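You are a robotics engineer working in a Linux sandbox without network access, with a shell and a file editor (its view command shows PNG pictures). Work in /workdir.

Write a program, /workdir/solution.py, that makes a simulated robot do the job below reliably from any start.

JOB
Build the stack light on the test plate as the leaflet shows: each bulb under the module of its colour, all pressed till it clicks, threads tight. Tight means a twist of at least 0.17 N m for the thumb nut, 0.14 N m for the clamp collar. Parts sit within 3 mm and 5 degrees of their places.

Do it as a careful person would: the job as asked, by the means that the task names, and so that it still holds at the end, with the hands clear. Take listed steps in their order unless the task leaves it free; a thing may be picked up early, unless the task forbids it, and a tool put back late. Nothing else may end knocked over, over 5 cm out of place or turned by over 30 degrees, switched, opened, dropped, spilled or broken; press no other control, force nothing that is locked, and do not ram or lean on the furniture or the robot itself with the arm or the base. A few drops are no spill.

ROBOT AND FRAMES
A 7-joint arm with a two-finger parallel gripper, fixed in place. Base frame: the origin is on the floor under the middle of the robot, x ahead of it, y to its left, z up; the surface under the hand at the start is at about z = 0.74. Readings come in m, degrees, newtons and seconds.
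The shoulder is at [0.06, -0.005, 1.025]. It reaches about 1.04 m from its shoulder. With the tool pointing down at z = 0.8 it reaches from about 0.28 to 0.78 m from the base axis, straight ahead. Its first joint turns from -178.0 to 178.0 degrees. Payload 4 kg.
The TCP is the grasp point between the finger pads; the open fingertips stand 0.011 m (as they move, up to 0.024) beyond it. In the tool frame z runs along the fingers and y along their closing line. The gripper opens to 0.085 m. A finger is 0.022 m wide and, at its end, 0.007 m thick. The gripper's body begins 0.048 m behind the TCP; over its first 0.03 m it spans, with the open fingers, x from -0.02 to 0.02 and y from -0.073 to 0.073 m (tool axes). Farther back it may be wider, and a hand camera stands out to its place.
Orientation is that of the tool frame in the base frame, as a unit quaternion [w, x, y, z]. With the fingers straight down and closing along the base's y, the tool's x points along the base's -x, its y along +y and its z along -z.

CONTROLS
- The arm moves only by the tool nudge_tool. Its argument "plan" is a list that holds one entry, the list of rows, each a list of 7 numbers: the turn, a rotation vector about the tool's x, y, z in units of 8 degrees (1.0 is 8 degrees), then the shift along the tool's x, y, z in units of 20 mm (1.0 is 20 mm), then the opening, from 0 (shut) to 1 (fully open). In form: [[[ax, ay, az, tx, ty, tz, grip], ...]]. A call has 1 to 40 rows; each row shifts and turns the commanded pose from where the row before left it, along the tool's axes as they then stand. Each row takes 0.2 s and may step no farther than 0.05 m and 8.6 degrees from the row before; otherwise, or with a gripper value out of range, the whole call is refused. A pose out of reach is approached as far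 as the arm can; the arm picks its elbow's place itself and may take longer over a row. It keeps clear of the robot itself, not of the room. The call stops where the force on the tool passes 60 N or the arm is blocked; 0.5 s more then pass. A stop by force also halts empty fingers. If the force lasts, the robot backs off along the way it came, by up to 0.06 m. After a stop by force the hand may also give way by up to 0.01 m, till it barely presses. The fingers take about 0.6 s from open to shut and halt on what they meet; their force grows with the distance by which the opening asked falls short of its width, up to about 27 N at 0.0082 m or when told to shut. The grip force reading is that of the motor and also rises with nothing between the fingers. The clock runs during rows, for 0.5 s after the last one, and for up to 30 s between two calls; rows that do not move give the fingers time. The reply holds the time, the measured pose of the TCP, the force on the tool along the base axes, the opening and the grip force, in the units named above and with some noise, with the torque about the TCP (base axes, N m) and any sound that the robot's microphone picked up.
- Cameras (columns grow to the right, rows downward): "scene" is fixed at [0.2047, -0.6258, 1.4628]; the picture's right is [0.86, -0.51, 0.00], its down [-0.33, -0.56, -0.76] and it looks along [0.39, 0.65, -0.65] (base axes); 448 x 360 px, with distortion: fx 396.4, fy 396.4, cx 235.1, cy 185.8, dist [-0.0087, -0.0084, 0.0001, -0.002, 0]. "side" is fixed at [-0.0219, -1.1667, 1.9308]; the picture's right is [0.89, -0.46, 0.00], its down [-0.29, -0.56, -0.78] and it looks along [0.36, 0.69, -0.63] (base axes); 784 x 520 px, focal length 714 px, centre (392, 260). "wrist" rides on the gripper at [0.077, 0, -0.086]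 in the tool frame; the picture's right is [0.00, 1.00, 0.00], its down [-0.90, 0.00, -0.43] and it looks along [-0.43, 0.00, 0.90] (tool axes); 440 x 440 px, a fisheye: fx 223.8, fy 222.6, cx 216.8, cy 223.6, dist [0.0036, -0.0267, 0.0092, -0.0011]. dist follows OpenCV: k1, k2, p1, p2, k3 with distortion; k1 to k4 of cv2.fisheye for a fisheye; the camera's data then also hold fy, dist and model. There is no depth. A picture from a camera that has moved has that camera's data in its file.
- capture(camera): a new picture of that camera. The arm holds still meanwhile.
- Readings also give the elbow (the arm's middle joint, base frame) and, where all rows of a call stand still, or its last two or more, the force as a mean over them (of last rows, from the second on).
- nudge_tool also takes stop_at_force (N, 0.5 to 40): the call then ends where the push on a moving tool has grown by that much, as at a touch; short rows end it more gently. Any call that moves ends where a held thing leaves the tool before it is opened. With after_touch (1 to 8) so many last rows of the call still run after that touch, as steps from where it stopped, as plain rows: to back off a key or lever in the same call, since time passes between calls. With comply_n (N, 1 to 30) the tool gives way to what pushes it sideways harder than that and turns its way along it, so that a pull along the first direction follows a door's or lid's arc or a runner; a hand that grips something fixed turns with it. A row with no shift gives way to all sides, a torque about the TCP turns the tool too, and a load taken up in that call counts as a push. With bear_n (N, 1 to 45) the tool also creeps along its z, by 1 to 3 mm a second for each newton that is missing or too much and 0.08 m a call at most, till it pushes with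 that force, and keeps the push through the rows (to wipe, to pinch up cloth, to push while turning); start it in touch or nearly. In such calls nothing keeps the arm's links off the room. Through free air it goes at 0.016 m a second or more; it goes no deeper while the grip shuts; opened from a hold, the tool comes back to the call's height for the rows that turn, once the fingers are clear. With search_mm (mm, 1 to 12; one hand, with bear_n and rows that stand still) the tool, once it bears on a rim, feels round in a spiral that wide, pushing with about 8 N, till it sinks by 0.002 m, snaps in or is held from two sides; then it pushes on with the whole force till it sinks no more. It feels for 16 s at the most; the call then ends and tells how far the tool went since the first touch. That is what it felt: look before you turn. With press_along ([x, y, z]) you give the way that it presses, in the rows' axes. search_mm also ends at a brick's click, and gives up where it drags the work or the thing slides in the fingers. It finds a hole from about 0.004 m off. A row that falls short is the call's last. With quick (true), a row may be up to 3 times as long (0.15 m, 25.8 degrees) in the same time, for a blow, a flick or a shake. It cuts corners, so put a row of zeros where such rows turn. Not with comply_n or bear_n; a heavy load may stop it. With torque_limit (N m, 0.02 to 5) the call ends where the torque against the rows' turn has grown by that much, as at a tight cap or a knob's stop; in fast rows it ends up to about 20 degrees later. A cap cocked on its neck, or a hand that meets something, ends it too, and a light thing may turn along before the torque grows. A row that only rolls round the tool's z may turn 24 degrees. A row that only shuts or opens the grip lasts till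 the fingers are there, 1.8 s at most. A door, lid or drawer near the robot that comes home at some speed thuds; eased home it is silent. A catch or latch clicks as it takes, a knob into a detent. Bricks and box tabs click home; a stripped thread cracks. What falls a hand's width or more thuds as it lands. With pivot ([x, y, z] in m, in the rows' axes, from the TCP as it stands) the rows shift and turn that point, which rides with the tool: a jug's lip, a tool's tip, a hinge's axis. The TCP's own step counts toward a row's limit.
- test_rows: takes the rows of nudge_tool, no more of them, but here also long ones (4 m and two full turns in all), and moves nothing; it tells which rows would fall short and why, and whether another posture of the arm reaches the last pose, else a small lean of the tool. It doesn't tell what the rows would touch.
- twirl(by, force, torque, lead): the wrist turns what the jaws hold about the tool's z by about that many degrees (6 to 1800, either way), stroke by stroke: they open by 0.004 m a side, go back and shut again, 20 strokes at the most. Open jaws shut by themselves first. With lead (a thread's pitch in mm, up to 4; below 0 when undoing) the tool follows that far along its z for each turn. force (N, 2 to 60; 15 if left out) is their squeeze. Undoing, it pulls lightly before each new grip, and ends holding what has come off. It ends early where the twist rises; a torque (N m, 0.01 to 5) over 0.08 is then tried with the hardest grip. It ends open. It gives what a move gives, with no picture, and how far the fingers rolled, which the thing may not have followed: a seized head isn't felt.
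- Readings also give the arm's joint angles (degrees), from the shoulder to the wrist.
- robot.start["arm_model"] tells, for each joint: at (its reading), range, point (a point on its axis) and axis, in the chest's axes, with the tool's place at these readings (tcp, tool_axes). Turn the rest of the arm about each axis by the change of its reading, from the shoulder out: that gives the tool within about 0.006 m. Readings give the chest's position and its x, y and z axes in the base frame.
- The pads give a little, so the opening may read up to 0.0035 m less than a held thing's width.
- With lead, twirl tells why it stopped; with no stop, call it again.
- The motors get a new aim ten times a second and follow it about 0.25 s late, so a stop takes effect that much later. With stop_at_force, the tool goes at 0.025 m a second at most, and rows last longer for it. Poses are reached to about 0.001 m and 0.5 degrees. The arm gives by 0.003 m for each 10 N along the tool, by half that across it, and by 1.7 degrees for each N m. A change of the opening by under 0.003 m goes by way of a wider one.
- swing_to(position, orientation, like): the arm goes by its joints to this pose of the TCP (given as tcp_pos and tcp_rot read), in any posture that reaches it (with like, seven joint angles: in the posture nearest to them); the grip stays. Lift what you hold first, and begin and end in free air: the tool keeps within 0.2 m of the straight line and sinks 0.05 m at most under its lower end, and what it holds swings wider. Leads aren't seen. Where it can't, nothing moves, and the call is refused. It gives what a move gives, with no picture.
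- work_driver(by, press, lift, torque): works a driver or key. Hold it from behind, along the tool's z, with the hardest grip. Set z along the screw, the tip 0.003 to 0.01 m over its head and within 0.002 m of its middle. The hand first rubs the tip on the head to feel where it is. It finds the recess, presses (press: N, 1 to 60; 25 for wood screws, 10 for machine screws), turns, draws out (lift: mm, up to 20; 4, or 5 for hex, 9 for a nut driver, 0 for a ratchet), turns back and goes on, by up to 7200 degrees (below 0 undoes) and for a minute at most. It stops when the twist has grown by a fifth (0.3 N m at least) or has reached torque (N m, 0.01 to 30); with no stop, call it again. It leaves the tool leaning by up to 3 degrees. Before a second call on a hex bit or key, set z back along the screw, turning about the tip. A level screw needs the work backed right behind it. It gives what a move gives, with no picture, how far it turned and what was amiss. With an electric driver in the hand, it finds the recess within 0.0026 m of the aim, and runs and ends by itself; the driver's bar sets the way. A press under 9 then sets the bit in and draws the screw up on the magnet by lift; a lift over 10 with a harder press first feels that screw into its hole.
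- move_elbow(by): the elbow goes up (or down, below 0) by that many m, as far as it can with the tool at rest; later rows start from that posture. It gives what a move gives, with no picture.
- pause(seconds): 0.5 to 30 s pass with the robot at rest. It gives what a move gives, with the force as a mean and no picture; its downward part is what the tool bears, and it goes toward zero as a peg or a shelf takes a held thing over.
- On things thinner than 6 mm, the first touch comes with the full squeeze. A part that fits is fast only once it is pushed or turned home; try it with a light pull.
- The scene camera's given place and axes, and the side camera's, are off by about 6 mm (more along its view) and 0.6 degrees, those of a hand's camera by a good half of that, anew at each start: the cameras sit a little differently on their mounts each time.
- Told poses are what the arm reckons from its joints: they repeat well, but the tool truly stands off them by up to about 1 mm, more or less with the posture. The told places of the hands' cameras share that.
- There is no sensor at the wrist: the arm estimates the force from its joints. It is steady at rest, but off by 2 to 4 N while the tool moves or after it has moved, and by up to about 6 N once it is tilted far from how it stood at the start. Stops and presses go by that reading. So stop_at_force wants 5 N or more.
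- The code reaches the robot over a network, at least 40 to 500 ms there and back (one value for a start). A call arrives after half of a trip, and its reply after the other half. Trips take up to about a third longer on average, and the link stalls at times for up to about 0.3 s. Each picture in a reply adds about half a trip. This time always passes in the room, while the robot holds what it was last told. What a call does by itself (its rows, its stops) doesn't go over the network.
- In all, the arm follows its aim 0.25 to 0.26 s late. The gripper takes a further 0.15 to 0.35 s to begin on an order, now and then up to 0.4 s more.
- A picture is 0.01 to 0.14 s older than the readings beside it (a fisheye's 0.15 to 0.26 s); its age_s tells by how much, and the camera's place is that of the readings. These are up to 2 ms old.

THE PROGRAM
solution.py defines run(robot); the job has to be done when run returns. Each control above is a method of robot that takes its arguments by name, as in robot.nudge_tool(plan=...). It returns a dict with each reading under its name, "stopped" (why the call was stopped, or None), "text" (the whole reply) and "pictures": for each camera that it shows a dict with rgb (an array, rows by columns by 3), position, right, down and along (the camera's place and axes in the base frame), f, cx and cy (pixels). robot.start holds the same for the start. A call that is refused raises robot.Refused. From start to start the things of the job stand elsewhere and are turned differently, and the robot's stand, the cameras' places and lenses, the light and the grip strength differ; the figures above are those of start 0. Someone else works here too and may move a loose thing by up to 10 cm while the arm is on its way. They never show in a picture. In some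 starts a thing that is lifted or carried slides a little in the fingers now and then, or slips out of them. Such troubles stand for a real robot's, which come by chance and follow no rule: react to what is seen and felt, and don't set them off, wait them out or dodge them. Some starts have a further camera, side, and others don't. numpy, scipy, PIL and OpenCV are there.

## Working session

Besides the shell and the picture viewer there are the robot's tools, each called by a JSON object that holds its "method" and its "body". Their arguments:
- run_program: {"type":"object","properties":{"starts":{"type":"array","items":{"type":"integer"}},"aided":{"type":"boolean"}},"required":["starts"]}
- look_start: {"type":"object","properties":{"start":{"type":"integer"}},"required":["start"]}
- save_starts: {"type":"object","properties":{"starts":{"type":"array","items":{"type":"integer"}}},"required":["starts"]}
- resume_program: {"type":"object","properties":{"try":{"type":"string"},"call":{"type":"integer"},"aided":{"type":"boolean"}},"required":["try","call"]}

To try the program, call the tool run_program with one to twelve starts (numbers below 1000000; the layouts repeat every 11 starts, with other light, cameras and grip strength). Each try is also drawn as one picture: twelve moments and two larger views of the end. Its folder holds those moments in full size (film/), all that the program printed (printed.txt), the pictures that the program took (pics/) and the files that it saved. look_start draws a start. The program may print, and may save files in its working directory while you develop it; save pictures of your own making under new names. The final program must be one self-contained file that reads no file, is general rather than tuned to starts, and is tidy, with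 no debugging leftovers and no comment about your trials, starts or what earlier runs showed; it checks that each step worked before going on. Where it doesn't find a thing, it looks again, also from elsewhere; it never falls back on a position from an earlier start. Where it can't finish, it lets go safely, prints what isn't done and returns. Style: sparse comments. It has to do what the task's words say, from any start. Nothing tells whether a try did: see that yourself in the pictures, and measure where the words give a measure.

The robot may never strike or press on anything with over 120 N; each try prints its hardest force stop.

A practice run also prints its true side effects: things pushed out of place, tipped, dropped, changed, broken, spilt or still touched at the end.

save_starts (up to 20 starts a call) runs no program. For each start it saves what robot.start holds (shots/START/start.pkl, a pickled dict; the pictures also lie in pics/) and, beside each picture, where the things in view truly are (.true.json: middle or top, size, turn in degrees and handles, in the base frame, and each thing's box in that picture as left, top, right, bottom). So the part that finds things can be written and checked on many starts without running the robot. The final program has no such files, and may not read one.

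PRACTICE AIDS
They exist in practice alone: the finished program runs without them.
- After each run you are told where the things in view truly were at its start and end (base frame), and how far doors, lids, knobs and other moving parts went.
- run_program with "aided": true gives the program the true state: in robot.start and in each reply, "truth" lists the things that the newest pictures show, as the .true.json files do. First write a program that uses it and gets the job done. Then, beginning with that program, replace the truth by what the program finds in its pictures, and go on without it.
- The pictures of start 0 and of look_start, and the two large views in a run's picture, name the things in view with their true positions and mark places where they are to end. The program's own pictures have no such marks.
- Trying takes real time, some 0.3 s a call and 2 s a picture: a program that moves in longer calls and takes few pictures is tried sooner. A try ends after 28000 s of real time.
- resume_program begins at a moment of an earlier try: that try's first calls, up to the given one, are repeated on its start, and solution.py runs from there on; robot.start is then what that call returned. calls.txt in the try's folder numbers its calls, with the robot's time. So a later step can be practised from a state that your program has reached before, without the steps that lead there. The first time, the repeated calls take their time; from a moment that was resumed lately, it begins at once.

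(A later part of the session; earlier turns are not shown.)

```bash
cd /workdir; cat src/d_arm.py src/e_plan.py
```

```text
# ---------------------------------------------------------------- the arm

SHOULDER = np.array([0.06, 0.0, 1.025])
UPPER_ARM, FOREARM, HAND = 0.4208, 0.3143, 0.3095
WIDE = 0.085
CAMERA = np.array([0.077, 0.0, -0.086])


class Setback(Exception):
    """A step did not work; another attempt may."""


def bearing(point):
    return heading(point - SHOULDER)


def tool_axes(yaw, tilt=0.0):
    """Fingers down with the camera toward the yaw; the tilt swings the fingertips that way."""
    return rot_z(yaw) @ rot_y(-tilt) @ np.diag([1.0, -1.0, -1.0])


def attitude(tool):
    """The tool's lean, as a rotation vector, and its yaw, counted so that the wrist does not wind up."""
    lean = unit(np.cross(-UP, tool.axis)) * angle(-UP, tool.axis)
    yaw = heading(spin(lean, -1) @ tool.R[:, 0])
    return lean, bearing(tool.p) + wrap(yaw - bearing(tool.p))


def between(a, b, shares):
    (lean_a, yaw_a), (lean_b, yaw_b) = attitude(a), attitude(b)
    return [Pose(a.p + (b.p - a.p) * s, spin(lean_a + (lean_b - lean_a) * s, 1) @ tool_axes(yaw_a + (yaw_b - yaw_a) * s))
            for s in shares]


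def path(a, b, step):
    (lean_a, yaw_a), (lean_b, yaw_b) = attitude(a), attitude(b)
    turn = abs(yaw_b - yaw_a) + np.linalg.norm(lean_b - lean_a)
    count = max(1, math.ceil(np.linalg.norm(b.p - a.p) / step), math.ceil(turn / 8))
    return between(a, b, np.arange(1, count + 1) / count)


def forearm(tool):
    """The elbow and the wrist for a pose of the tool, with the elbow up."""
    wrist = tool.p - HAND * tool.axis
    far, out = np.linalg.norm(wrist - SHOULDER), unit(wrist - SHOULDER)
    along = min((far ** 2 + UPPER_ARM ** 2 - FOREARM ** 2) / (2 * far), UPPER_ARM)
    return SHOULDER + out * along + unit(UP - out * out[2]) * math.sqrt(UPPER_ARM ** 2 - along ** 2), wrist


def reachable(tool, slack=0.0):
    """Whether the arm gets there with its joints well off their limits."""
    elbow, wrist = forearm(tool)
    way = unit(wrist - elbow)
    unrolled = unit(way - tool.axis * (way @ tool.axis))
    return (0.27 < np.linalg.norm(wrist - SHOULDER) < 0.715 + slack and 10 < angle(way, tool.axis) < 110
            and angle(unrolled, tool.R[:, 0]) < 155)


class Arm:
    def __init__(self, robot):
        self.robot, self.sounds = robot, ''
        self.read(robot.start)
        self.opening = min(self.width, WIDE)
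        self.from_camera = View(robot.start['pictures']['wrist'], self.tool, self.width).told.inverse() @ self.tool

    def read(self, reply):
        w, *xyz = reply['tcp_rot']
        self.tool = Pose(np.array(reply['tcp_pos'], float), Rotation.from_quat([*xyz, w]).as_matrix())
        self.width, self.joints = reply['grip_width'], reply['joint angles']
        self.sounds += f" {reply.get('heard') or ''}"
        return reply['stopped'] or ''

    def call(self, name, **arguments):
        """Gives the reason why the call was stopped, if it was."""
        try:
            return self.read(getattr(self.robot, name)(**arguments))
        except self.robot.Refused as why:
            raise Setback(f'{name} was refused: {why}')

    def nudge(self, steps, **options):
        rows = [[*map(float, step), float(self.opening / WIDE)] for step in steps]
        for first in range(0, len(rows), 40):
            if stopped := self.call('nudge_tool', plan=[rows[first:first + 40]], **options):
                return stopped
        return ''

    def move(self, *goals, step=0.04, **options):
        steps, here = [], self.tool
        for goal in goals:
            for there in path(here, goal, step):
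                turn = Rotation.from_matrix(here.R.T @ there.R).as_rotvec(degrees=True)
                steps.append([*turn / 8, *here.local(there.p) / 0.02])
                here = there
            steps.append(np.zeros(6))
        return self.nudge(steps + [np.zeros(6)], **options)

    def feel(self, goal, force=6, step=0.005):
        """Moves slowly and tells whether something was touched."""
        return bool(self.move(goal, step=step, stop_at_force=force))

    def grip(self, opening):
        self.opening = opening
        self.nudge(np.zeros((2, 6)))

    def roll_to(self, joint):
        turn = self.joints[6] - joint
        count = 1 + int(abs(turn) / 20)
        self.nudge([[0, 0, turn / count / 8, 0, 0, 0]] * count + [np.zeros(6)])

    def swing(self, tool):
        x, y, z, w = Rotation.from_matrix(tool.R).as_quat().tolist()
        return self.call('swing_to', position=tool.p.tolist(), orientation=[w, x, y, z], like=[0, 15, 0, 85, 0, 65, 0])

    def lift_elbow(self):
        if abs(self.joints[2]) > 25:
            self.call('move_elbow', by=0.3)

    def look(self):
        view = View(self.robot.capture(camera='wrist')['pictures']['wrist'], self.tool, self.width)
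        self.tool = view.tool = view.told @ self.from_camera
        return view


# ---------------------------------------------------------------- planning

FLOOR = 0.062
MARGIN = 0.01
STEEP = (50, -40)
Grip = namedtuple('Grip', 'part tool gate opening')


def quarter_turns(pose):
    """0 for a part that stands upright, 1 for one on its side, 2 for one upside down."""
    return round(angle(pose.axis, UP) / 90)


def upright_tilt(hold):
    """The tool's tilt at which a part held like this stands upright."""
    return math.degrees(math.atan2(hold.axis[0], -hold.axis[2]))


def twist_of(tool):
    return attitude(tool)[1] - bearing(tool.p)


def lowest(tool, balls):
    return (tool(balls[:, :3])[:, 2] - balls[:, 3]).min() - TABLE


def loaded(part, hold):
    return np.vstack([hand_balls(part.fit.width), part_balls(part.shape, hold)])


def grip_pose(part, pose, yaw, tilt, lift=0.0):
    """The tool's pose with the part between the pads. Steep grips leave room to set it down turned by a quarter."""
    fit, axes = part.fit, tool_axes(yaw, tilt)
    dip, span = PAD * abs(math.sin(math.radians(tilt))), PAD * math.cos(math.radians(tilt))
    past_axis = min(fit.width / 2 - 0.002, PAD)
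    if quarter_turns(pose) == 1:
        along = max(0.0025, fit.waist - 0.0125) + span if tilt in STEEP else fit.waist
        tips = pose(UP * along) + UP * (dip - past_axis)
    else:
        upright = quarter_turns(pose) == 0
        height = fit.tip if upright else max(0.0025, part.shape.height - fit.waist - 0.0125)
        ahead = past_axis - span if tilt in STEEP else 0.004 * min(abs(tilt) / 20, 1)
        tips = pose(UP * part.shape.height * (not upright)) + UP * (height + lift + dip) + rot_z(yaw)[:, 0] * ahead * np.sign(tilt)
    return Pose(tips - axes[:, 2] * fingertip(fit.width), axes)


class Planner:
    """Chooses grips, places and routes that the arm can reach and that keep clear of everything."""

    def __init__(self, bench):
        self.bench = bench

    def gate(self, tool, balls, without=(), least=0.0):
        """The lowest pose above this one from which the hand can travel."""
        for rise in max(least, FLOOR - lowest(tool, balls)) + np.arange(0, 0.13, 0.008):
            if not reachable(tool.raised(rise)):
                break
            if self.bench.room([tool.raised(rise)], balls, without) > MARGIN + 0.003:
                return tool.raised(rise)
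        return None

    def shaft(self, tool, gate, opening, without):
        """The least gap round the open hand on its way between a pose and the gate above it."""
        if gate is None or not reachable(tool) or lowest(tool, hand_balls(opening)) < 0.0015:
            return -1.0
        return self.bench.room([tool] + path(tool, gate, 0.012), hand_balls(opening), without, 0.01)

    def grips(self, part, pose, steep=False):
        """Grips on the part at a pose, the best first."""
        ahead = bearing(pose.p)
        if quarter_turns(pose) == 1:
            yaws = [heading(pose.axis), heading(-pose.axis)]
            ways = zip(yaws[::-1], STEEP) if steep else None
        else:
            yaws, ways = ahead + np.arange(-135, 136, 15), None
        ways = ways or [(yaw, tilt) for yaw in yaws for tilt in (STEEP if steep else (0, 8, 15, 22, 28, -10, -20))]
        lifts = (0.0, 0.004) if quarter_turns(pose) == 0 and part.fit.tip > 0.01 else (0.0,)
        queue = [(abs(tilt) / 12 + abs(wrap(yaw - ahead)) / 120 + lift / 0.005 + (0.016 - spare) / 0.012, yaw, tilt, lift, spare, None)
                 for yaw, tilt in ways if abs(wrap(yaw - ahead)) < 140 for lift in lifts for spare in (0.016, 0.008)]
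        heapq.heapify(queue)
        while queue:
            cost, yaw, tilt, lift, spare, grip = heapq.heappop(queue)
            if grip:
                yield grip
                continue
            tool, opening = grip_pose(part, pose, yaw, tilt, lift), part.fit.width + spare
            if not reachable(tool) or self.bench.room([tool], hand_balls(opening), [part], 0.003) < 0.0025:
                continue
            top = max(hull[:, 2].max() for hull in hulls(part.shape, pose)) - TABLE
            gate = self.gate(tool, hand_balls(opening), [part], top + 0.016 - lowest(tool, hand_balls(opening)))
            room = self.shaft(tool, gate, opening, [part])
            if room >= 0.0025 and self.gate(tool, loaded(part, tool.inverse() @ pose), [part]):
                heapq.heappush(queue, (cost + (0.01 - room) / 0.004, yaw, tilt, lift, spare, Grip(part, tool, gate, opening)))

    def seats(self, part, hold):
        """Ways to bring a part that is held like this onto its seat, the handiest first."""
        if part.thread and abs(upright_tilt(hold)) > 3:
            return
        seat, opening = self.bench.seat(part), part.fit.width + 0.012
        tools = [Pose(seat.p, rot_z(turn) @ seat.R) @ hold.inverse() for turn in range(0, 360, 15 if part.shape.round else 180)]
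        if part.thread and self.bench.room(tools, hand_balls(part.fit.width + 0.009), [part], 0.003) < 0.0015:
            return
        for tool in sorted(tools, key=lambda t: abs(twist_of(t))):
            if abs(twist_of(tool)) < 140 and reachable(tool):
                gate = self.gate(tool, loaded(part, hold), [part], part.fit.entry + 0.013)
                if self.shaft(tool, gate, opening, [part]) >= 0.0015:
                    yield Grip(part, tool, gate, opening)

    def useful_grip(self, part, pose):
        """A grip that seats the part if it stands upright, or else one that turns it toward upright."""
        if quarter_turns(pose):
            return next(self.grips(part, pose, steep=True), None)
        return next((g for g in self.grips(part, pose) if any(self.seats(part, g.tool.inverse() @ pose))), None)

    def next_grip(self, part):
        """The grip to take next toward seating the part, and whether it is the one that seats it."""
        seat = self.bench.seat(part)
        holds = [grip_pose(part, seat, bearing(seat.p), tilt).inverse() @ seat for tilt in (0, 15)]
        crowded = seat.p
        if any(any(self.seats(part, hold)) for hold in holds):
            if grip := self.useful_grip(part, part.pose):
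                return grip, quarter_turns(part.pose) == 0
            if grip := next(self.grips(part, part.pose), None):
                return grip, False
            crowded = part.middle
        for other in sorted(self.bench.loose(), key=lambda p: np.linalg.norm((p.middle - crowded)[:2]))[:4]:
            if grip := next(self.grips(other, other.pose), None):
                return grip, False
        raise Setback(f'there is no way to grip the {part.name}')

    def free_spots(self, part, near):
        pose, half = self.bench.table
        spots = pose(grid(np.arange(-half[0], half[0], 0.025), np.arange(-half[1], half[1], 0.025), [0.01]))
        reach = np.linalg.norm((spots - SHOULDER)[:, :2], axis=1)
        spots = spots[(reach > 0.36) & (reach < 0.64) & (self.bench.inset(spots) > 0.05 + part.shape.radius)
                      & (np.linalg.norm(spots - self.bench.plate.p, axis=1) > 0.12)]
        room = np.min([shape.distance(at.local(spots)) for shape, at in self.bench.things([part])], 0) - part.shape.radius
        order = np.argsort(np.linalg.norm((spots - near)[:, :2], axis=1) - 4 * np.minimum(room, 0.06))
        return spots[order][room[order] > 0.02]

    def resting_places(self, part, hold, near):
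        """Ways to set a held part down on the table, as nearly upright as the grip allows."""
        up, opening = upright_tilt(hold), part.fit.width + 0.012
        tilt = min((t for t in up + np.arange(-180, 181, 90) if -48 < t < 58), key=lambda t: abs(t - up))
        for spot in self.free_spots(part, near)[:60]:
            for twist in (0, -45, 45, -90, 90, -120, 120):
                tool = Pose(np.zeros(3), tool_axes(bearing(spot) + twist, tilt))
                middle = (tool @ hold)(UP * part.shape.height / 2)
                tool = tool.shifted(np.append((spot - middle)[:2], -lowest(tool, part_balls(part.shape, hold))))
                if reachable(tool) and self.bench.room([tool], loaded(part, hold), [part]) > 0.008:
                    gate = self.gate(tool, loaded(part, hold), [part])
                    if self.shaft(tool, gate, opening, [part]) > 0.005:
                        yield Grip(part, tool, gate, opening)

    def viewpoint(self, spot, height, balls):
        """A pose with the camera over a spot of the table, or as near to that as the hand can go."""
        for shift in sorted(grid([0, -0.05, -0.1, 0.05], [0, -0.08, 0.08], [0, 0.05, 0.1]), key=np.linalg.norm):
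            eye = np.array([spot[0], spot[1], TABLE + height]) + shift
            axes = tool_axes(bearing(eye) / 2, 20 if np.linalg.norm((eye - SHOULDER)[:2]) > 0.56 else 10)
            tool = Pose(eye - axes @ CAMERA, axes)
            if reachable(tool) and self.bench.room([tool], balls) > 0.025:
                return tool
        return None

    def route(self, start, goal, balls):
        """Poses that lead from one gate to another, by way of two others at the most."""
        margin = min(MARGIN, self.bench.room([start, goal], balls) - 0.002)
        floor = min(FLOOR, lowest(start, balls), lowest(goal, balls)) - 0.006

        def free(tools):
            return (all(reachable(tool, 0.01) and lowest(tool, balls) > floor for tool in tools)
                    and self.bench.room(tools, balls, most=margin) >= margin)

        def share(point):
            return np.linalg.norm(point - start.p) / (np.linalg.norm(point - start.p) + np.linalg.norm(point - goal.p) + 1e-9)

        if free(path(start, goal, 0.015)):
            return [goal]
        points = [*grid(np.arange(0.3, 0.85, 0.07), np.arange(-0.5, 0.55, 0.08), TABLE + np.arange(0.12, 0.45, 0.06)),
                  *[end.p + UP * rise for end in (start, goal) for rise in (0.03, 0.06, 0.1, 0.16, 0.24)]]
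        points.sort(key=lambda p: np.linalg.norm(p - start.p) + np.linalg.norm(p - goal.p))
        firsts, lasts = [], []
        for point in points[:250]:
            via = Pose(point, between(start, goal, [share(point)])[0].R)
            if not free([via]):
                continue
            first, last = free(path(start, via, 0.015)), free(path(via, goal, 0.015))
            if first and last:
                return [via, goal]
            if first or last:
                for other in (lasts if first else firsts)[:4]:
                    if free(path(via, other, 0.015)):
                        return [via, other, goal] if first else [other, via, goal]
                (firsts if first else lasts).append(via)
        raise Setback('there is no free way for the hand')
```

```bash
cd /workdir; cat src/f_job.py src/z_dbg.py dev/lib.py
```

```text
# ---------------------------------------------------------------- the job

class Stuck(Exception):
    """The job cannot be finished."""


class Builder:
    def __init__(self, robot):
        self.arm, self.bench = Arm(robot), Bench()
        self.plan = Planner(self.bench)
        self.held = self.hold = self.hold_support = None
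        self.doubts = []

    # -- moving and looking

    def balls(self, *openings):
        if self.held:
            return loaded(self.held, self.hold)
        return np.vstack([hand_balls(opening) for opening in {self.arm.opening, *openings}])

    def look(self):
        view = self.arm.look()
        if self.held:
            self.held.pose = self.arm.tool @ self.hold
        return self.bench.prepare(view)

    def check_grip(self):
        part = self.held
        if part and self.arm.width < part.fit.width - 0.005:
            self.held = None
            part.lose(self.arm.tool.p)
            self.arm.call('pause', seconds=1.5)
            raise Setback(f'the {part.name} slipped out of the fingers')

    def rise(self, *openings):
        """Goes straight up until the hand is free to travel."""
        here = self.arm.tool
        gate = self.plan.gate(here, self.balls(*openings)) or here.raised(0.06)
        if gate.p[2] > here.p[2] + 0.002:
            stopped = self.arm.move(gate, step=0.02)
            self.check_grip()
            if stopped:
                raise Setback(f'the way up was blocked: {stopped}')

    def travel(self, goal, opening=None):
        self.rise(*[] if opening is None else [opening])
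        if opening is not None:
            self.arm.opening = opening
        self.arm.lift_elbow()
        stopped = self.arm.move(*self.plan.route(self.arm.tool, goal, self.balls()))
        self.check_grip()
        if stopped or np.linalg.norm(self.arm.tool.p - goal.p) > 0.006:
            raise Setback(f'the hand did not arrive: {stopped}')

    # -- finding things

    def views_over(self, spots, height):
        views = []
        for spot in spots:
            if tool := self.plan.viewpoint(spot, height, hand_balls(WIDE)):
                try:
                    self.travel(tool, WIDE)
                    views.append(self.look())
                except Setback as why:
                    print(why)
        return views

    def views_of_table(self, height=0.29, width=0.27):
        spots = [(-0.13, -width), (0.1, -width), (0.1, 0), (0.1, width), (-0.13, width), (-0.13, 0)]
        return self.views_over(self.bench.plate.p[:2] + spots, height)

    def survey(self):
        """Finds the plate, the fixtures and the parts, and how the camera sits on the hand."""
        bench, views = self.bench, []
        for y in (0.0, 0.2, -0.2):
            self.arm.swing(Pose(np.array([0.45, y, 1.08]), tool_axes(0, 15)))
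            self.arm.grip(WIDE)
            views.append(self.look())
            if bench.find_plate(views):
                break
        else:
            raise Stuck('the test plate was not found')
        views += self.views_of_table()
        bench.find_plate(views)
        for twist in (0, -75, -140, 75, 140):
            axes = tool_axes(bearing(bench.plate.p) + twist)
            self.travel(Pose(bench.plate.p + UP * 0.1 - axes[:, 0] * 0.03, axes))
            views.append(self.look())
        bench.mount, (bench.plate,), _ = calibrate(views, [(PLATE, bench.plate)], bench.mount)
        bench.find_fixtures([bench.prepare(view) for view in views])
        bench.find_missing(views)
        found = bench.loose()
        bench.mount, (bench.plate, *poses), mad = calibrate(views, [(PLATE, bench.plate)] + [(p.shape, p.pose) for p in found], bench.mount)
        for part, pose in zip(found, poses):
            part.pose = pose
        LOG('survey', len(found), 'mount', (bench.mount / MM).round(1), 'plate', bench.plate.p.round(4), round(heading(bench.plate.R[:, 0]), 2), round(mad, 3))

    def locate(self, wanted):
        """Looks for every part whose place is not known: first where it was, then all over the table."""
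        while lost := [p for p in self.bench.parts if p.pose is None and p.searches < (5 if p is wanted else 2)]:
            part = min(lost, key=lambda p: p.searches)
            if part.searches == 0:
                views = self.views_over(part.last_seen[:2] + [(-0.06, -0.07), (-0.06, 0.07), (0.03, 0)], 0.24)
                part.searches = 1
            else:
                views = self.views_of_table(*[(0.29, 0.27), (0.22, 0.2), (0.25, 0.34), (0.33, 0.14)][part.searches - 1])
                for other in lost:
                    other.searches += 1
            for view in views:
                self.bench.verify(view)
            self.bench.find_missing(views)
        if wanted.pose is None:
            raise Stuck(f'the {wanted.name} was not found')

    # -- picking up and setting down

    def sight(self, part, spread):
        """Takes a close look at a part that is about to be gripped; gives how far it is from where it was thought to be."""
        view, before = self.look(), part.middle
        if gone := self.bench.verify(view):
            raise Setback(f'the {gone[0].name} has been moved')
        pose, support = self.bench.refit(view, part.shape, part.pose, spread)
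        LOG('  sight', part.name, ((pose.p - part.pose.p) / MM).round(1), round(support, 2), self.bench.agreement(view, part))
        if support < 0.2:
            part.lose(before)
            raise Setback(f'the {part.name} is not as it was seen before')
        part.pose = pose
        return part.middle - before

    def fit_hold(self, view, hold):
        """The held part's pose in the hand as a picture shows it, level shifts and the foot's turn only."""
        shape, tool = self.held.shape, self.arm.tool
        pose, support = align([view], shape, tool @ hold, freedom_of(shape, tool @ hold), stiffness=0.3)
        return tool.inverse() @ pose, support

    def pick(self, grip):
        part, arm = grip.part, self.arm
        self.travel(grip.gate, grip.opening)
        goal = grip.tool.shifted(self.sight(part, 0.004))
        if arm.feel(goal):
            part.lose(part.middle)
            raise Setback(f'the fingers met something on their way to the {part.name}')
        goal = goal.shifted(self.sight(part, 0.001))
        if np.linalg.norm(goal.p - arm.tool.p) > 0.0008:
            arm.feel(goal)
        arm.grip(0)
        if abs(arm.width - part.fit.width) > 0.004:
            arm.grip(grip.opening)
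            part.lose(part.middle)
            raise Setback(f'the grip on the {part.name} failed')
        self.held, self.hold, part.state = part, arm.tool.inverse() @ part.pose, 'held'
        view = self.look()
        self.hold, self.hold_support = self.fit_hold(view, self.hold)
        LOG('  hold', (self.hold(UP * part.fit.waist) / MM).round(1), round(self.hold_support, 2), arm.width)

    def has_slid(self, view):
        """Follows small shifts of the held part; tells whether it has shifted too far for that."""
        hold, support = self.fit_hold(view, self.hold)
        LOG('  in hand', ((hold.p - self.hold.p) / MM).round(2), round(support, 2), self.arm.width)
        if np.linalg.norm(hold.p - self.hold.p) > 0.0012 or support < 0.6 * self.hold_support:
            return True
        self.hold = hold
        self.held.pose = self.arm.tool @ hold
        return False

    def let_go(self, opening, state):
        part, self.held = self.held, None
        part.pose, part.state = self.arm.tool @ self.hold, state
        self.arm.grip(opening)

    def put_down(self, to_regrip):
        """Sets the held part on a free place of the table; if it is to be gripped anew, on one that suits that."""
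        part, arm = self.held, self.arm
        places = list(itertools.islice(self.plan.resting_places(part, self.hold, arm.tool.p), 150))
        if not places:
            raise Stuck(f'there is no free place for the {part.name}')
        place = next((s for s in places if to_regrip and self.plan.useful_grip(part, s.tool @ self.hold)), places[0])
        self.travel(place.gate)
        touched = arm.feel(place.tool.raised(0.006)) or arm.feel(place.tool.raised(-0.008), step=0.002)
        self.check_grip()
        LOG('  put down', touched, ((arm.tool.p - place.tool.p) / MM).round(1))
        self.let_go(place.opening, 'loose')
        part.pose = place.tool @ self.hold
        if not touched:
            part.lose(part.middle)

    def fetch(self, part):
        """Ends with the part in the hand, gripped so that it can be seated."""
        for _ in range(8):
            self.locate(part)
            grip, fit_to_seat = self.plan.next_grip(part)
            LOG('grip', grip.part.name, fit_to_seat, round(twist_of(grip.tool)), round(math.degrees(math.asin(grip.tool.R[2, 0]))))
            self.pick(grip)
            if fit_to_seat:
                return
            self.put_down(grip.part is part)
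        raise Setback(f'the {part.name} could not be gripped the right way')

    # -- assembling

    def sight_host(self, view, part):
        """Measures anew where the thing that is to carry the part stands."""
        shape, before = (part.host.shape, part.host.pose) if part.host else (PLATE, self.bench.plate)
        pose, support = self.bench.refit(view, shape, before, 0.002)
        LOG('  host', ((pose.p - before.p) / MM).round(2), round(support, 2))
        if support > 0.25 and part.host:
            part.host.pose = pose
        elif support > 0.25:
            self.bench.plate = pose

    def gap(self, part):
        return (self.arm.tool @ self.hold).p[2] - self.bench.seat(part).p[2]

    def insert(self, part):
        """Lowers the held part until it bears on its seat; gives the way in which the hand then stands."""
        arm, fit = self.arm, part.fit
        for attempt in range(3):
            way = next(self.plan.seats(part, self.hold), None)
            if way is None:
                raise Setback(f'the {part.name} cannot be seated with this grip')
            self.travel(way.gate)
            view = self.look()
            if self.has_slid(view):
                raise Setback(f'the {part.name} slid in the fingers')
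            self.sight_host(view, part)
            goal = min((s.tool for s in self.plan.seats(part, self.hold)), key=lambda t: angle(t.R[:, 0], way.tool.R[:, 0]), default=way.tool)
            arm.sounds = ''
            for height in sorted({fit.entry + 0.006, fit.close + 0.006, fit.close + 0.004, fit.close + 0.002})[::-1]:
                if arm.feel(goal.raised(height)):
                    break
            else:
                LOG('  aim', ((arm.tool.p - goal.p) / MM).round(2))
                arm.feel(goal.raised(-0.008), step=0.003)
            self.check_grip()
            LOG('  gap', round(self.gap(part) / MM, 1), ((arm.tool.p - goal.p) / MM).round(2), arm.sounds.strip())
            if self.gap(part) > 0.002 and 'snap' not in arm.sounds:
                down = (-UP @ arm.tool.R).tolist()
                arm.nudge(np.zeros((4, 6)), bear_n=9, search_mm=3, press_along=down)
                arm.nudge(np.zeros((4, 6)), bear_n=1, press_along=down)
                LOG('  searched', round(self.gap(part) / MM, 1), ((arm.tool.p - goal.p) / MM).round(2), arm.sounds.strip())
                if self.gap(part) > 0.002:
                    arm.feel(arm.tool.raised(-self.gap(part) - 0.008), step=0.003)
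                    LOG('  gap', round(self.gap(part) / MM, 1), arm.sounds.strip())
                self.check_grip()
            if self.gap(part) < 0.002:
                return way
            arm.move(arm.tool.raised(way.gate.p[2] - arm.tool.p[2]), step=0.01)
        raise Setback(f'the {part.name} does not go onto its seat')

    def seen_gap(self, part):
        """How far above its seat a picture shows the part; None where it does not show it there."""
        view, seat = self.look(), self.bench.seat(part)
        part.pose = seat
        hidden = self.bench.in_front(view, part.shape, seat)
        rises = np.arange(-0.009, 0.012, 0.0004)[:, None] * UP
        start = seat.shifted(rises[view.edge_scores(part.shape, seat, rises, hidden).argmax()])
        part.pose, support = align([view], part.shape, start, np.eye(6)[2:3], hidden, reaches=(2, 1.5))
        gap, part.pose = part.pose.p[2] - seat.p[2], part.pose
        LOG('  seen gap', round(gap / MM, 2), round(support, 2))
        return gap if support > 0.2 else None

    def press(self, part, force):
        """Presses on the part's top with the shut fingers."""
        top = self.bench.seat(part)(UP * part.shape.height)
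        for tilt in (0, 10, 20):
            axes = tool_axes(bearing(top), tilt)
            tool = Pose(top - axes[:, 2] * fingertip(0), axes)
            if gate := self.plan.gate(tool, hand_balls(0)):
                self.travel(gate, 0)
                self.arm.feel(tool.raised(-0.015), force, 0.003)
                LOG('  pressed', force, round((self.arm.tool.p[2] - tool.p[2]) / MM, 1), self.arm.sounds.strip())
                self.rise()
                return

    def click_home(self, part, way):
        arm = self.arm
        if part.kind != 'foot' and 'snap' not in arm.sounds:
            arm.feel(arm.tool.raised(-0.008), 12, 0.002)
            LOG('  pushed', round(self.gap(part) / MM, 1), arm.sounds.strip())
        self.let_go(way.opening, 'seated')
        self.rise()
        for force in (15, 30, None):
            gap = self.seen_gap(part)
            if gap is None:
                part.lose(part.middle)
                raise Setback(f'the {part.name} is not on its seat')
            if gap < 0.0015 and (part.kind == 'foot' or arm.sounds.rfind('snap') > arm.sounds.rfind('pop')):
                break
            if force:
                self.press(part, force)
        else:
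            self.doubts.append(f'the {part.name} did not click home')
        part.pose = self.bench.seat(part)

    def screw_home(self, part, way):
        arm, thread, roll = self.arm, part.thread, self.arm.joints[6]
        self.held, part.state = None, 'seated'
        for _ in range(8):
            stopped = arm.call('twirl', by=1800, lead=thread.pitch, torque=thread.torque)
            LOG('  twirl', stopped, round((arm.tool @ self.hold).p[2] / MM - 740, 1), arm.width, arm.sounds.strip())
            arm.opening = part.fit.width + 0.009
            arm.roll_to(roll)
            gap = self.seen_gap(part)
            if gap is None:
                part.lose(part.middle)
                raise Setback(f'the {part.name} is not on its thread')
            if 'torque asked for' in stopped:
                break
            arm.feel(grip_pose(part, part.pose, heading(way.tool.R[:, 0]), 0))
        else:
            self.doubts.append(f'the {part.name} did not get tight')
        self.rise()

    def recover(self):
        """Frees the hand after a setback."""
        for _ in range(3):
            try:
                if self.held:
                    self.rise()
                    self.put_down(True)
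                self.rise()
                return
            except Setback as why:
                print(why)
        raise Stuck('the hand cannot get free')

    def mount(self, part):
        for _ in range(8):
            try:
                self.fetch(part)
                way = self.insert(part)
                return self.screw_home(part, way) if part.thread else self.click_home(part, way)
            except Setback as why:
                print(f'{why}; trying again')
                self.recover()
        raise Stuck(f'the {part.name} could not be fitted')

    def build(self):
        self.survey()
        for part in self.bench.parts:
            MARK(self, part)
            self.mount(part)

    def withdraw(self):
        """Lets go of whatever is held, low over the table, and takes the hand away."""
        try:
            self.recover()
            spot = self.bench.plate.p - [0.18, 0, 0]
            self.views_over([spot], 0.42)
        except (Stuck, Setback) as why:
            print(why)


def run(robot):
    builder = Builder(robot)
    try:
        builder.build()
    except (Stuck, Setback) as why:
        print(f'stopped: {why}')
    if builder.bench.plate is not None:
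        builder.withdraw()
    left = builder.doubts + [f'the {p.name} is not fitted' for p in builder.bench.parts if p.state != 'seated']
    print('not done: ' + '; '.join(left) if left else 'the stack light is built')


import pickle, time, traceback
np.set_printoptions(suppress=True, linewidth=200)
DEBUG = {'log': [], 'lines': [], 't0': time.time(), 'states': {}}


def LOG(*a):
    last = next((r['time_s'] for w, r in DEBUG['log'][::-1] if 'time_s' in r), 0)
    DEBUG['lines'].append(f"[{len(DEBUG['log']) - 1} {last:.0f}s {time.time() - DEBUG['t0']:.0f}r] " + ' '.join(map(str, a)))


def plain(builder):
    b = builder.bench
    T = lambda x: None if x is None else tuple(x)
    return dict(plate=T(b.plate), rack=T(b.rack), leaflet=T(b.leaflet), table=b.table and (T(b.table[0]), b.table[1]), tint=b.tint, mount=b.mount,
                parts=[(T(p.pose), p.state) for p in b.parts], opening=builder.arm.opening)


def MARK(builder, part):
    LOG('=====', part.name)
    DEBUG['states'][len(DEBUG['log']) - 1] = plain(builder)


class Spy:
    def __init__(self, robot):
        self._r, self.start, self.Refused = robot, robot.start, robot.Refused
        DEBUG['log'].append(('start', robot.start))

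    def __getattr__(self, name):
        def f(**kw):
            r = getattr(self._r, name)(**kw)
            DEBUG['log'].append((name + ' ' + str({k: (len(v[0]) if k == 'plan' else v) for k, v in kw.items()}), r))
            return r
        return f


_run, _print = run, print


def print(*a):
    LOG('PRINT', *a)
    _print(*a)


def run(robot):
    try:
        _run(Spy(robot))
    except Exception:
        print(traceback.format_exc())
    _print('real %.0f calls %d' % (time.time() - DEBUG['t0'], len(DEBUG['log'])))
    open('dbg.txt', 'w').write('\n'.join(DEBUG['lines']) + '\n')
    pickle.dump(DEBUG['log'], open('log.pkl', 'wb'))
    pickle.dump(DEBUG['states'], open('states.pkl', 'wb'))
import sys,pickle,glob,time
src=''.join(open(f).read() for f in sorted(glob.glob('/workdir/src/*.py')))
exec(compile(src,'/workdir/v/all.py','exec')); open('/workdir/v/all.py','w').write(src)
np.set_printoptions(suppress=True,linewidth=200,precision=4)
RUNS=['007_start0','006_start1','006_start2','006_start3','006_start4']+[f'007_start{i}' for i in (5,6,7,8,9,10,12)]
ORDER=['foot','nut','nut','pole','collar','housing','blue bulb','blue module','green bulb','green module','amber bulb','amber module','red bulb','red module','buzzer','cap']
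def tool_of(rep):
    q=rep['tcp_rot']; return Pose(np.array(rep['tcp_pos'],float),Rotation.from_quat([q[1],q[2],q[3],q[0]]).as_matrix())
def load(run,lo=0,hi=9999):
    log=pickle.load(open(f'/workdir/runs/{run}/log.pkl','rb')); out=[]; last=None
    for i,(w,r) in enumerate(log):
        if 'tcp_pos' in r: last=r
        if 'wrist' in r.get('pictures',{}) and lo<=i<=hi:
            v=View(r['pictures']['wrist'],tool_of(last),last['grip_width']); v.rep=last; v.truth=r.get('truth'); v.i=i; v.rgb=r['pictures']['wrist']['rgb']; out.append(v)
    return out
def full_truth(V): return max((v.truth for v in V[:9]),key=len)
def true_pose(n,t):
    if t['tilt']>45: return None
    return standing(t['centre'][:2],0.004 if n=='pole' else 0,t['yaw'] if n=='foot' else 0)
PAL=np.array([[0,0,0],[150,200,230],[80,120,150],[60,60,60],[140,140,140],[255,255,255],[255,0,0],[0,200,0],[0,170,255],[0,0,255]],np.uint8)
def bgr(v,g=.75): return ((v.rgb[...,::-1]/255.)**g*255).astype(np.uint8).copy()
def tile(ims,cols,name='a'):
    while len(ims)%cols: ims.append(ims[0]*0)
    cv2.imwrite(f'/workdir/v/{name}.png',np.vstack([np.hstack(ims[i:i+cols]) for i in range(0,len(ims),cols)]))
def crop(v,shape,pose,size=330,text='',draw=True,more=()):
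    c=pose(UP*shape.height/2); uv=v.project(c); h=np.abs(v.project(pose(np.vstack([s.hull() for s in shape.solids])))-uv).max()*1.2+4; s=size/(2*h)
    im=cv2.warpAffine(bgr(v,.7),np.array([[s,0,size/2-s*uv[0]],[0,s,size/2-s*uv[1]]]),(size,size),flags=cv2.INTER_CUBIC)
    if draw:
        for sh,po,col in [(shape,pose,(255,0,255))]+[(a,b,(255,255,0)) for a,b in more]:
            for p in (v.project(po(v.outline(sh,po)[0]))-uv)*s+size/2: cv2.circle(im,(int(round(p[0])),int(round(p[1]))),1,col,-1)
    cv2.putText(im,text,(3,14),0,.45,(255,255,255),1); return im
print=_print
def LOG(*a): print(*a)
_LOGS={}
def getlog(run):
    if run not in _LOGS: _LOGS[run]=pickle.load(open(f'/workdir/runs/{run}/log.pkl','rb'))
    return _LOGS[run]
def restore(d,b=None):
    b=b or Bench(); P=lambda x: None if x is None else Pose(*x)
    b.plate,b.rack,b.leaflet=P(d['plate']),P(d['rack']),P(d['leaflet']); b.table=(P(d['table'][0]),d['table'][1]); b.tint,b.mount=d['tint'],d['mount']
    for p,(x,s) in zip(b.parts,d['parts']): p.pose,p.state=P(x),s
    return b
def bench_at(run,i):
    S=pickle.load(open(f'/workdir/runs/{run}/states.pkl','rb')); return restore(S[max([k for k in S if k<=i] or [min(S)])])
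def view_at(run,i,b=None):
    log=getlog(run); r=log[i][1]; last=next(x for w,x in log[i::-1] if 'tcp_pos' in x)
    M=View(log[0][1]['pictures']['wrist'],tool_of(log[0][1]),.085); M=M.told.inverse()@M.tool
    v=View(r['pictures']['wrist'],tool_of(last),last['grip_width']); v.tool=v.told@M; v.rgb=r['pictures']['wrist']['rgb']; v.truth=r.get('truth'); v.i=i
    return (b or bench_at(run,i)).prepare(v)
```

```bash
cd /workdir; cat runs/008_start0/dbg.txt | head -120; cat dev/u2.py; cat dev/t7.py; cat dev/t9.py; ls runs shots dev v
```

```text
[28 52s 70r] pole [ 0.5975 -0.2783  0.744 ] 0.81 0.46
[28 52s 85r] foot [ 0.7214 -0.1492  0.74  ] [0. 0. 1.] 4614 0.89 0.29
[28 52s 85r] foot [ 0.7046 -0.1499  0.74  ] [0. 0. 1.] 4589 0.88 0.48
[28 52s 85r] red module [0.5026 0.3594 0.74  ] [0. 0. 1.] 2595 0.83 0.49
[28 52s 85r] amber module [0.7264 0.2904 0.74  ] [0. 0. 1.] 2589 0.85 0.44
[28 52s 85r] blue module [0.5205 0.2279 0.74  ] [0. 0. 1.] 2276 0.86 0.67
[28 52s 85r] green module [0.6879 0.3814 0.74  ] [0. 0. 1.] 2153 0.69 0.56
[28 52s 85r] buzzer [0.6549 0.0915 0.74  ] [0. 0. 1.] 1727 0.9 0.56
[28 52s 85r] cap [0.7612 0.2081 0.74  ] [0. 0. 1.] 1510 0.93 0.54
[28 52s 85r] housing [0.4077 0.118  0.74  ] [0. 0. 1.] 1498 0.74 0.69
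[28 52s 85r] collar [ 0.3601 -0.1179  0.74  ] [0. 0. 1.] 1023 0.86 0.55
[28 52s 85r] amber bulb [ 0.5056 -0.0633  0.74  ] [0. 0. 1.] 452 0.83 0.59
[28 52s 85r] red bulb [ 0.4324 -0.193   0.74  ] [0. 0. 1.] 388 0.91 0.58
[28 52s 85r] blue bulb [0.4848 0.0688 0.74  ] [0. 0. 1.] 376 0.81 0.65
[28 52s 85r] nut [ 0.6762 -0.063   0.74  ] [0. 0. 1.] 336 0.95 0.44
[28 52s 85r] green bulb [ 0.7188 -0.3036  0.74  ] [0. 0. 1.] 283 0.66 0.59
[28 52s 85r] nut [ 0.4072 -0.2623  0.74  ] [0. 0. 1.] 278 0.82 0.5
[28 52s 94r] survey 16 mount [-0.7 -0.3  3.4  4.   1.  -3.2] plate [0.5579 0.0714 0.74  ] 89.9 0.246
[28 52s 94r] ===== foot
[28 52s 94r] grip foot True 0 0
[30 78s 108r]   sight foot [ 0.1 -0.7  0. ] 0.49 0.9779444484944162
[32 82s 112r]   sight foot [-0.   0.1  0. ] 0.49 0.9320644497040642
[34 84s 118r]   hold [ 0.2  0.7 16.5] 0.47 0.0266
[37 90s 131r]   in hand [-0.05  0.07  0.  ] 0.49 0.0266
[37 90s 131r]   host [-0.23 -1.03  0.  ] 0.77
[40 96s 139r]   aim [-0.21 -0.57 15.31]
[41 98s 143r]   gap 0.2 [ 0.09 -0.07  0.21] 
[44 101s 149r]   seen gap -1.54 0.21
[44 101s 149r] ===== nut
[44 101s 149r] grip nut True 0 0
[46 105s 155r]   sight nut [-0.1 -0.3  0. ] 0.61 0.9965716264626916
[48 108s 162r]   sight nut [-0.1 -0.4  0. ] 0.71 0.9624194168044015
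[50 110s 166r]   hold [-0.5  0.6 20. ] 0.71 0.0237
[53 114s 177r]   in hand [ 0.12 -0.13  0.  ] 0.65 0.0237
[53 114s 177r]   host [ 0.36 -0.73  0.  ] 0.46
[56 120s 185r]   aim [-0.31  0.54  3.81]
[57 122s 188r]   gap 0.5 [-0.51  0.24  0.51] 
[58 183s 267r]   twirl  17.9 0.0355 
[60 187s 272r]   seen gap -0.22 0.23
[62 251s 328r]   twirl  15.8 0.0355 
[64 254s 333r]   seen gap -3.1 0.24
[66 319s 402r]   twirl  15.8 0.0355 
[68 322s 407r]   seen gap -5.47 0.26
[70 336s 421r]   twirl the twist at the wrist rose to the torque asked for 13.6 0.0363 
[72 338s 424r]   seen gap -5.36 0.27
[73 340s 426r] ===== nut
[73 340s 426r] grip nut True 0 0
[75 343s 430r]   sight nut [-0.5 -0.9  0. ] 0.69 0.9960221385481225
[77 346s 433r]   sight nut [-0.8 -0.2  0. ] 0.76 0.9910621254784575
[80 350s 438r]   hold [-0.   0.6 19. ] 0.85 0.0233
[83 355s 447r]   in hand [0.05 0.03 0.  ] 0.61 0.0233
[83 355s 447r]   host [0.73 2.14 0.  ] 0.33
[86 360s 453r]   aim [-0.48 -0.37  2.91]
[87 362s 454r]   gap 0.5 [-1.08 -1.87  0.51] 
[88 423s 514r]   twirl  17.7 0.0355 
[90 426s 518r]   seen gap -0.77 0.19
[90 426s 518r] PRINT the nut is not on its thread; trying again
[98 436s 528r] nut [0.731  0.2703 0.7517] [-0.2 -1.   0. ] 83 0.5 0.24
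[98 436s 528r] nut [0.6924 0.3599 0.7517] [ 0.1 -1.   0. ] 79 0.54 0.28
[110 454s 548r] nut [0.8634 0.0788 0.74  ] [0. 0. 1.] 98 0.92 0.13
[110 454s 548r] nut [0.8953 0.0725 0.74  ] [0. 0. 1.] 95 0.92 0.25
[110 454s 548r] nut [0.8661 0.0692 0.74  ] [0. 0. 1.] 95 0.92 0.1
[110 454s 548r] nut [0.9314 0.0699 0.74  ] [0. 0. 1.] 92 0.92 0.09
[110 454s 548r] nut [0.8938 0.0381 0.74  ] [0. 0. 1.] 92 0.92 0.13
[110 454s 548r] nut [0.9365 0.0362 0.74  ] [0. 0. 1.] 89 0.92 0.16
[110 454s 548r] nut [0.959  0.0776 0.74  ] [0. 0. 1.] 89 0.92 0.23
[110 454s 548r] nut [0.9305 0.0134 0.74  ] [0. 0. 1.] 88 0.95 0.1
[110 454s 548r] nut [0.9359 0.0115 0.74  ] [0. 0. 1.] 87 0.95 0.1
[110 454s 548r] nut [0.9539 0.037  0.74  ] [0. 0. 1.] 86 0.92 0.12
[110 454s 548r] nut [0.8981 0.0331 0.74  ] [0. 0. 1.] 76 0.9 0.16
[110 454s 549r] nut [0.9341 0.0019 0.7517] [-0.2  1.   0. ] 119 0.94 0.2
[110 454s 549r] nut [0.9442 0.0217 0.7517] [-0.5  0.9  0. ] 118 0.91 0.14
[110 454s 549r] nut [0.9467 0.0333 0.7517] [-1.   0.3  0. ] 116 0.91 0.17
[110 454s 549r] nut [0.9633 0.08   0.7517] [-1.   0.2  0. ] 115 0.91 0.22
[110 454s 549r] nut [0.937  0.0298 0.7517] [-0.4  0.9  0. ] 115 0.91 0.14
[110 454s 549r] nut [0.8986 0.0382 0.7517] [-0.7  0.8  0. ] 114 0.91 0.16
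[110 454s 549r] nut [0.9451 0.0701 0.7517] [-0.7  0.7  0. ] 112 0.91 0.12
[110 454s 549r] nut [0.8997 0.0663 0.7517] [-0.7  0.7  0. ] 111 0.91 0.37
[110 454s 550r] grip cap False 15 8
[112 460s 553r]   sight cap [-0.7 -0.8  0. ] 0.54 0.9878603905741031
[114 464s 556r]   sight cap [-0.3 -0.4  0. ] 0.51 0.9786628092408861
[117 468s 560r]   hold [-1.6  0.7 19.2] 0.66 0.0492
[121 478s 567r]   put down True [ 1.3 -0.   0. ]
[122 479s 568r] grip buzzer False 0 0
[125 483s 571r]   sight buzzer [1.2 0.  0. ] 0.53 0.8714985493273472
[127 486s 575r]   sight buzzer [-1.  -0.4  0. ] 0.5 0.746458735489552
[130 490s 578r]   hold [ 0.   0.5 16.1] 0.46 0.0492
[134 500s 589r]   put down True [ 1.1  0.7 -0.3]
[135 501s 590r] grip buzzer False 0 0
[138 504s 593r]   sight buzzer [0.8 2.1 0. ] 0.54 0.8921046395917765
[140 508s 596r]   sight buzzer [-0.7 -0.4  0. ] 0.53 0.7535890614090834
[143 511s 601r]   hold [-0.5  0.6 16.6] 0.49 0.0492
[147 521s 609r]   put down True [-0.3 -0.2  0.1]
[148 522s 610r] grip buzzer False 0 0
[151 525s 614r]   sight buzzer [0.1 1.4 0. ] 0.5 0.894156648437333
[153 529s 617r]   sight buzzer [-0.5 -0.3  0. ] 0.38 0.7459874822242744
[155 531s 620r]   hold [-0.2  0.6 15.8] 0.48 0.0492
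[159 541s 631r]   put down True [ 0.9  0.5 -0. ]
[160 542s 632r] grip buzzer False 0 0
[163 545s 635r]   sight buzzer [-0.3  1.7  0. ] 0.51 0.8622156006141937
[165 549s 638r]   sight buzzer [-0.7 -0.8  0. ] 0.5 0.7623966818133685
[167 551s 641r]   hold [-0.3  0.7 16.4] 0.46 0.0492
[171 561s 652r]   put down True [ 0.4 -0.5 -0.1]
[172 562s 653r] grip buzzer False 0 0
[175 566s 656r]   sight buzzer [-0.1  1.6  0. ] 0.52 0.8538575888625292
[177 569s 659r]   sight buzzer [-0.7 -0.2  0. ] 0.49 0.7579039160868594
[180 572s 663r]   hold [ 0.3  0.3 16.3] 0.5 0.0492
[184 582s 671r]   put down True [ 0.3  0.2 -0.1]
[185 584s 671r] grip buzzer False 0 0
[188 587s 674r]   sight buzzer [0.9 1.7 0. ] 0.52 0.8821194007268066
[190 590s 677r]   sight buzzer [-0.8 -0.4  0. ] 0.44 0.7577260034697942
[193 594s 680r]   hold [ 0.1  0.4 16. ] 0.42 0.0492
[197 604s 688r]   put down True [0.1 0.5 0.1]
[198 606s 689r] grip buzzer False 0 0
[201 609s 692r]   sight buzzer [0.8 1.9 0. ] 0.52 0.8833849193311497
[203 612s 694r]   sight buzzer [-0.7 -0.4  0. ] 0.4 0.7485928295753738
[206 616s 698r]   hold [ 0.1  0.4 16.3] 0.43 0.0492
[210 626s 706r]   put down True [ 0.1  0.2 -0.1]
[211 628s 706r] PRINT the nut could not be gripped the right way; trying again
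[212 629s 707r] grip buzzer False 0 0
exec(open('dev/lib.py').read())
run=sys.argv[1]; log=getlog(run)
for i in range(int(sys.argv[2]),int(sys.argv[3])+1):
    w,r=log[i]
    if 'tcp_pos' in r:
        last=r; print(i,w[:75],r['time_s'],r['tcp_pos'],r['force'],r['grip_width'],r.get('heard') or '',r.get('fingers rolled') or '',(r['stopped'] or '')[:90])
    elif r.get('truth'):
        last=next(x for w,x in log[i::-1] if 'tcp_pos' in x); t=tool_of(last)
        o=sorted(r['truth'],key=lambda o:np.linalg.norm(np.array(o['centre'])-t([0,0,.02])))
        o=[x for x in o if len(sys.argv)<5 or sys.argv[4] in x['name']][:1]
        print(i,'   capture',[(x['name'],x['centre'],x['tilt'],(t.local(x['centre'])*1000).round(1).tolist()) for x in o])
exec(open('dev/lib.py').read())
for run in (RUNS[int(sys.argv[1])::2] if sys.argv[1].isdigit() else sys.argv[1:]):
    V=load(run,3,26); T=full_truth(V); t=time.time(); b=Bench(); lines=[]
    LOG=lambda *a: lines.append(' '.join(map(str,a)))
    C=np.array(T[3]['centre'][:2])+[-.04,.35]
    for v in V: b.prepare(v)
    b.find_plate(V[:1]); e0=(b.plate.p[:2]-C)*1000
    b.find_plate(V); e1=(b.plate.p[:2]-C)*1000; t1=time.time()-t
    b.mount,(b.plate,),mad=calibrate(V,[(PLATE,b.plate)],b.mount)
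    m0=pickle.load(open(f'v/cal_{run}.pkl','rb'))[0]
    for v in V: b.prepare(v)
    b.find_fixtures(V); t2=time.time()-t
    b.find_missing(V); t3=time.time()-t
    print(run,'t %.0f %.0f %.0f'%(t1,t2,t3),e0.round(),e1.round(),((b.mount-m0)*1000).round(1),'rack',((b.rack.p[:2]-C)*1000).round(),round(heading(b.rack.R[:,0]),1),'leaf',((b.leaflet.p[:2]-C)*1000).round(),round(heading(b.leaflet.R[:,1])),'table',((b.table[0].p[:2]-C)*1000).round(),b.table[1],round(heading(b.table[0].R[:,0]),1))
    bad=[]; E=[]
    for p in b.parts:
        e=min(np.linalg.norm(p.middle-t['centre']) for n,t in zip(ORDER,T) if n==p.name) if p.pose else 9
        E.append(e*1000)
        if e>.004: bad.append((p.name,round(e*1000)))
    print('   max err %.1f'%max(E),bad, 'min q/s',np.min([[float(x) for x in l.split()[-2:]] for l in lines],0))
    if bad or not sys.argv[1].isdigit(): print('\n'.join('      '+l for l in lines))
exec(open('dev/lib.py').read())
import os
def bench_of(run):
    f=f'v/bench_{run}.pkl'
    if not os.path.exists(f):
        global LOG; LOG=lambda *a:None
        V=load(run,3,26); b=Bench()
        for v in V: b.prepare(v)
        b.find_plate(V); b.mount,(b.plate,),mad=calibrate(V,[(PLATE,b.plate)],b.mount)
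        for v in V: b.prepare(v)
        b.find_fixtures(V); b.find_missing(V); T=full_truth(V)
        for p,t in zip(b.parts,T):
            if p.pose is None: p.pose=true_pose(p.name,t)
        pickle.dump((tuple(b.plate),tuple(b.rack),tuple(b.leaflet),(tuple(b.table[0]),b.table[1]),[tuple(p.pose) for p in b.parts],b.mount,b.tint),open(f,'wb'))
    d=pickle.load(open(f,'rb')); b=Bench(); b.plate,b.rack,b.leaflet=[Pose(*x) for x in d[:3]]; b.table=(Pose(*d[3][0]),d[3][1]); b.mount,b.tint=d[5:]
    for p,x in zip(b.parts,d[4]): p.pose=Pose(*x)
    return b
def desc(g): 
    lean,yaw=attitude(g.tool); return f"tw{twist_of(g.tool):.0f} t{math.degrees(math.asin(g.tool.R[2,0])):.0f}"+(' narrow' if g.opening-g.part.fit.width<.01 else '')
def dry(b,verbose=True):
    P=Planner(b); here=Pose(b.plate.p+UP*.1,tool_axes(0)); out=[]
    for part in b.parts:
        for k in range(9):
            t=time.time()
            g,final=P.next_grip(part); q=g.part
            r1=P.route(here,g.gate,hand_balls(g.opening)); hold=g.tool.inverse()@q.pose; q.state='held'
            up=P.gate(g.tool,loaded(q,hold))
            if final: s=next(P.seats(q,hold))
            else: s=next((s for s in P.resting_places(q,hold,up.p) if q is not part or P.useful_grip(q,s.tool@hold)),None)
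            r2=P.route(up,s.gate,loaded(q,hold)); q.pose=s.tool@hold; q.state='seated' if final else 'loose'
            if final and q.thread: q.pose=q.pose.raised(-q.thread.length)
            here=P.gate(s.tool,hand_balls(s.opening))
            out.append(f"{'' if final else 'MOVE '}{q.name}[{desc(g)}>{desc(s)} r{len(r1)}{len(r2)} {time.time()-t:.1f}s]"+('' if here else ' NOGATE'))
            here=here or s.gate
            if final: break
        else: out.append('FAIL')
    return out
if __name__=='__main__':
  for run in (RUNS[int(sys.argv[1]):11:2] if sys.argv[1].isdigit() else sys.argv[1:]):
    print(run,' '.join(dry(bench_of(run))))
dev:
P.pkl
base0.py
col.py
crops.py
data.py
e1.py
e2.py
e3.py
e4.py
e5.py
eh.py
g1.py
g2.py
hand.py
lib.py
mont.py
ortho.py
show.sh
t1.py
t2.py
t3.py
t4.py
t5.py
t5b.py
t6.py
t7.py
t8.py
t9.py
u1.py
u2.py
u3.py
u4.py
vis0.py

runs:
002_start0
003_start0
004_start0
005_start0
006_start1
006_start2
006_start3
006_start4
007_start0
007_start10
007_start12
007_start5
007_start6
007_start7
007_start8
007_start9
008_start0
008_start1
008_start4

shots:
0
1
10
2
3
4
5
6
7
8
9

v:
a.png
all.py
b.png
bench_006_start1.pkl
bench_006_start2.pkl
bench_006_start3.pkl
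bench_006_start4.pkl
bench_007_start0.pkl
bench_007_start10.pkl
bench_007_start5.pkl
bench_007_start6.pkl
bench_007_start7.pkl
bench_007_start8.pkl
bench_007_start9.pkl
cal_006_start1.pkl
cal_006_start2.pkl
cal_006_start3.pkl
cal_006_start4.pkl
cal_007_start0.pkl
cal_007_start10.pkl
cal_007_start12.pkl
cal_007_start5.pkl
cal_007_start6.pkl
cal_007_start7.pkl
cal_007_start8.pkl
cal_007_start9.pkl
gm.png
m0.png
m1.png
m2.png
o0.txt
o1.txt
```

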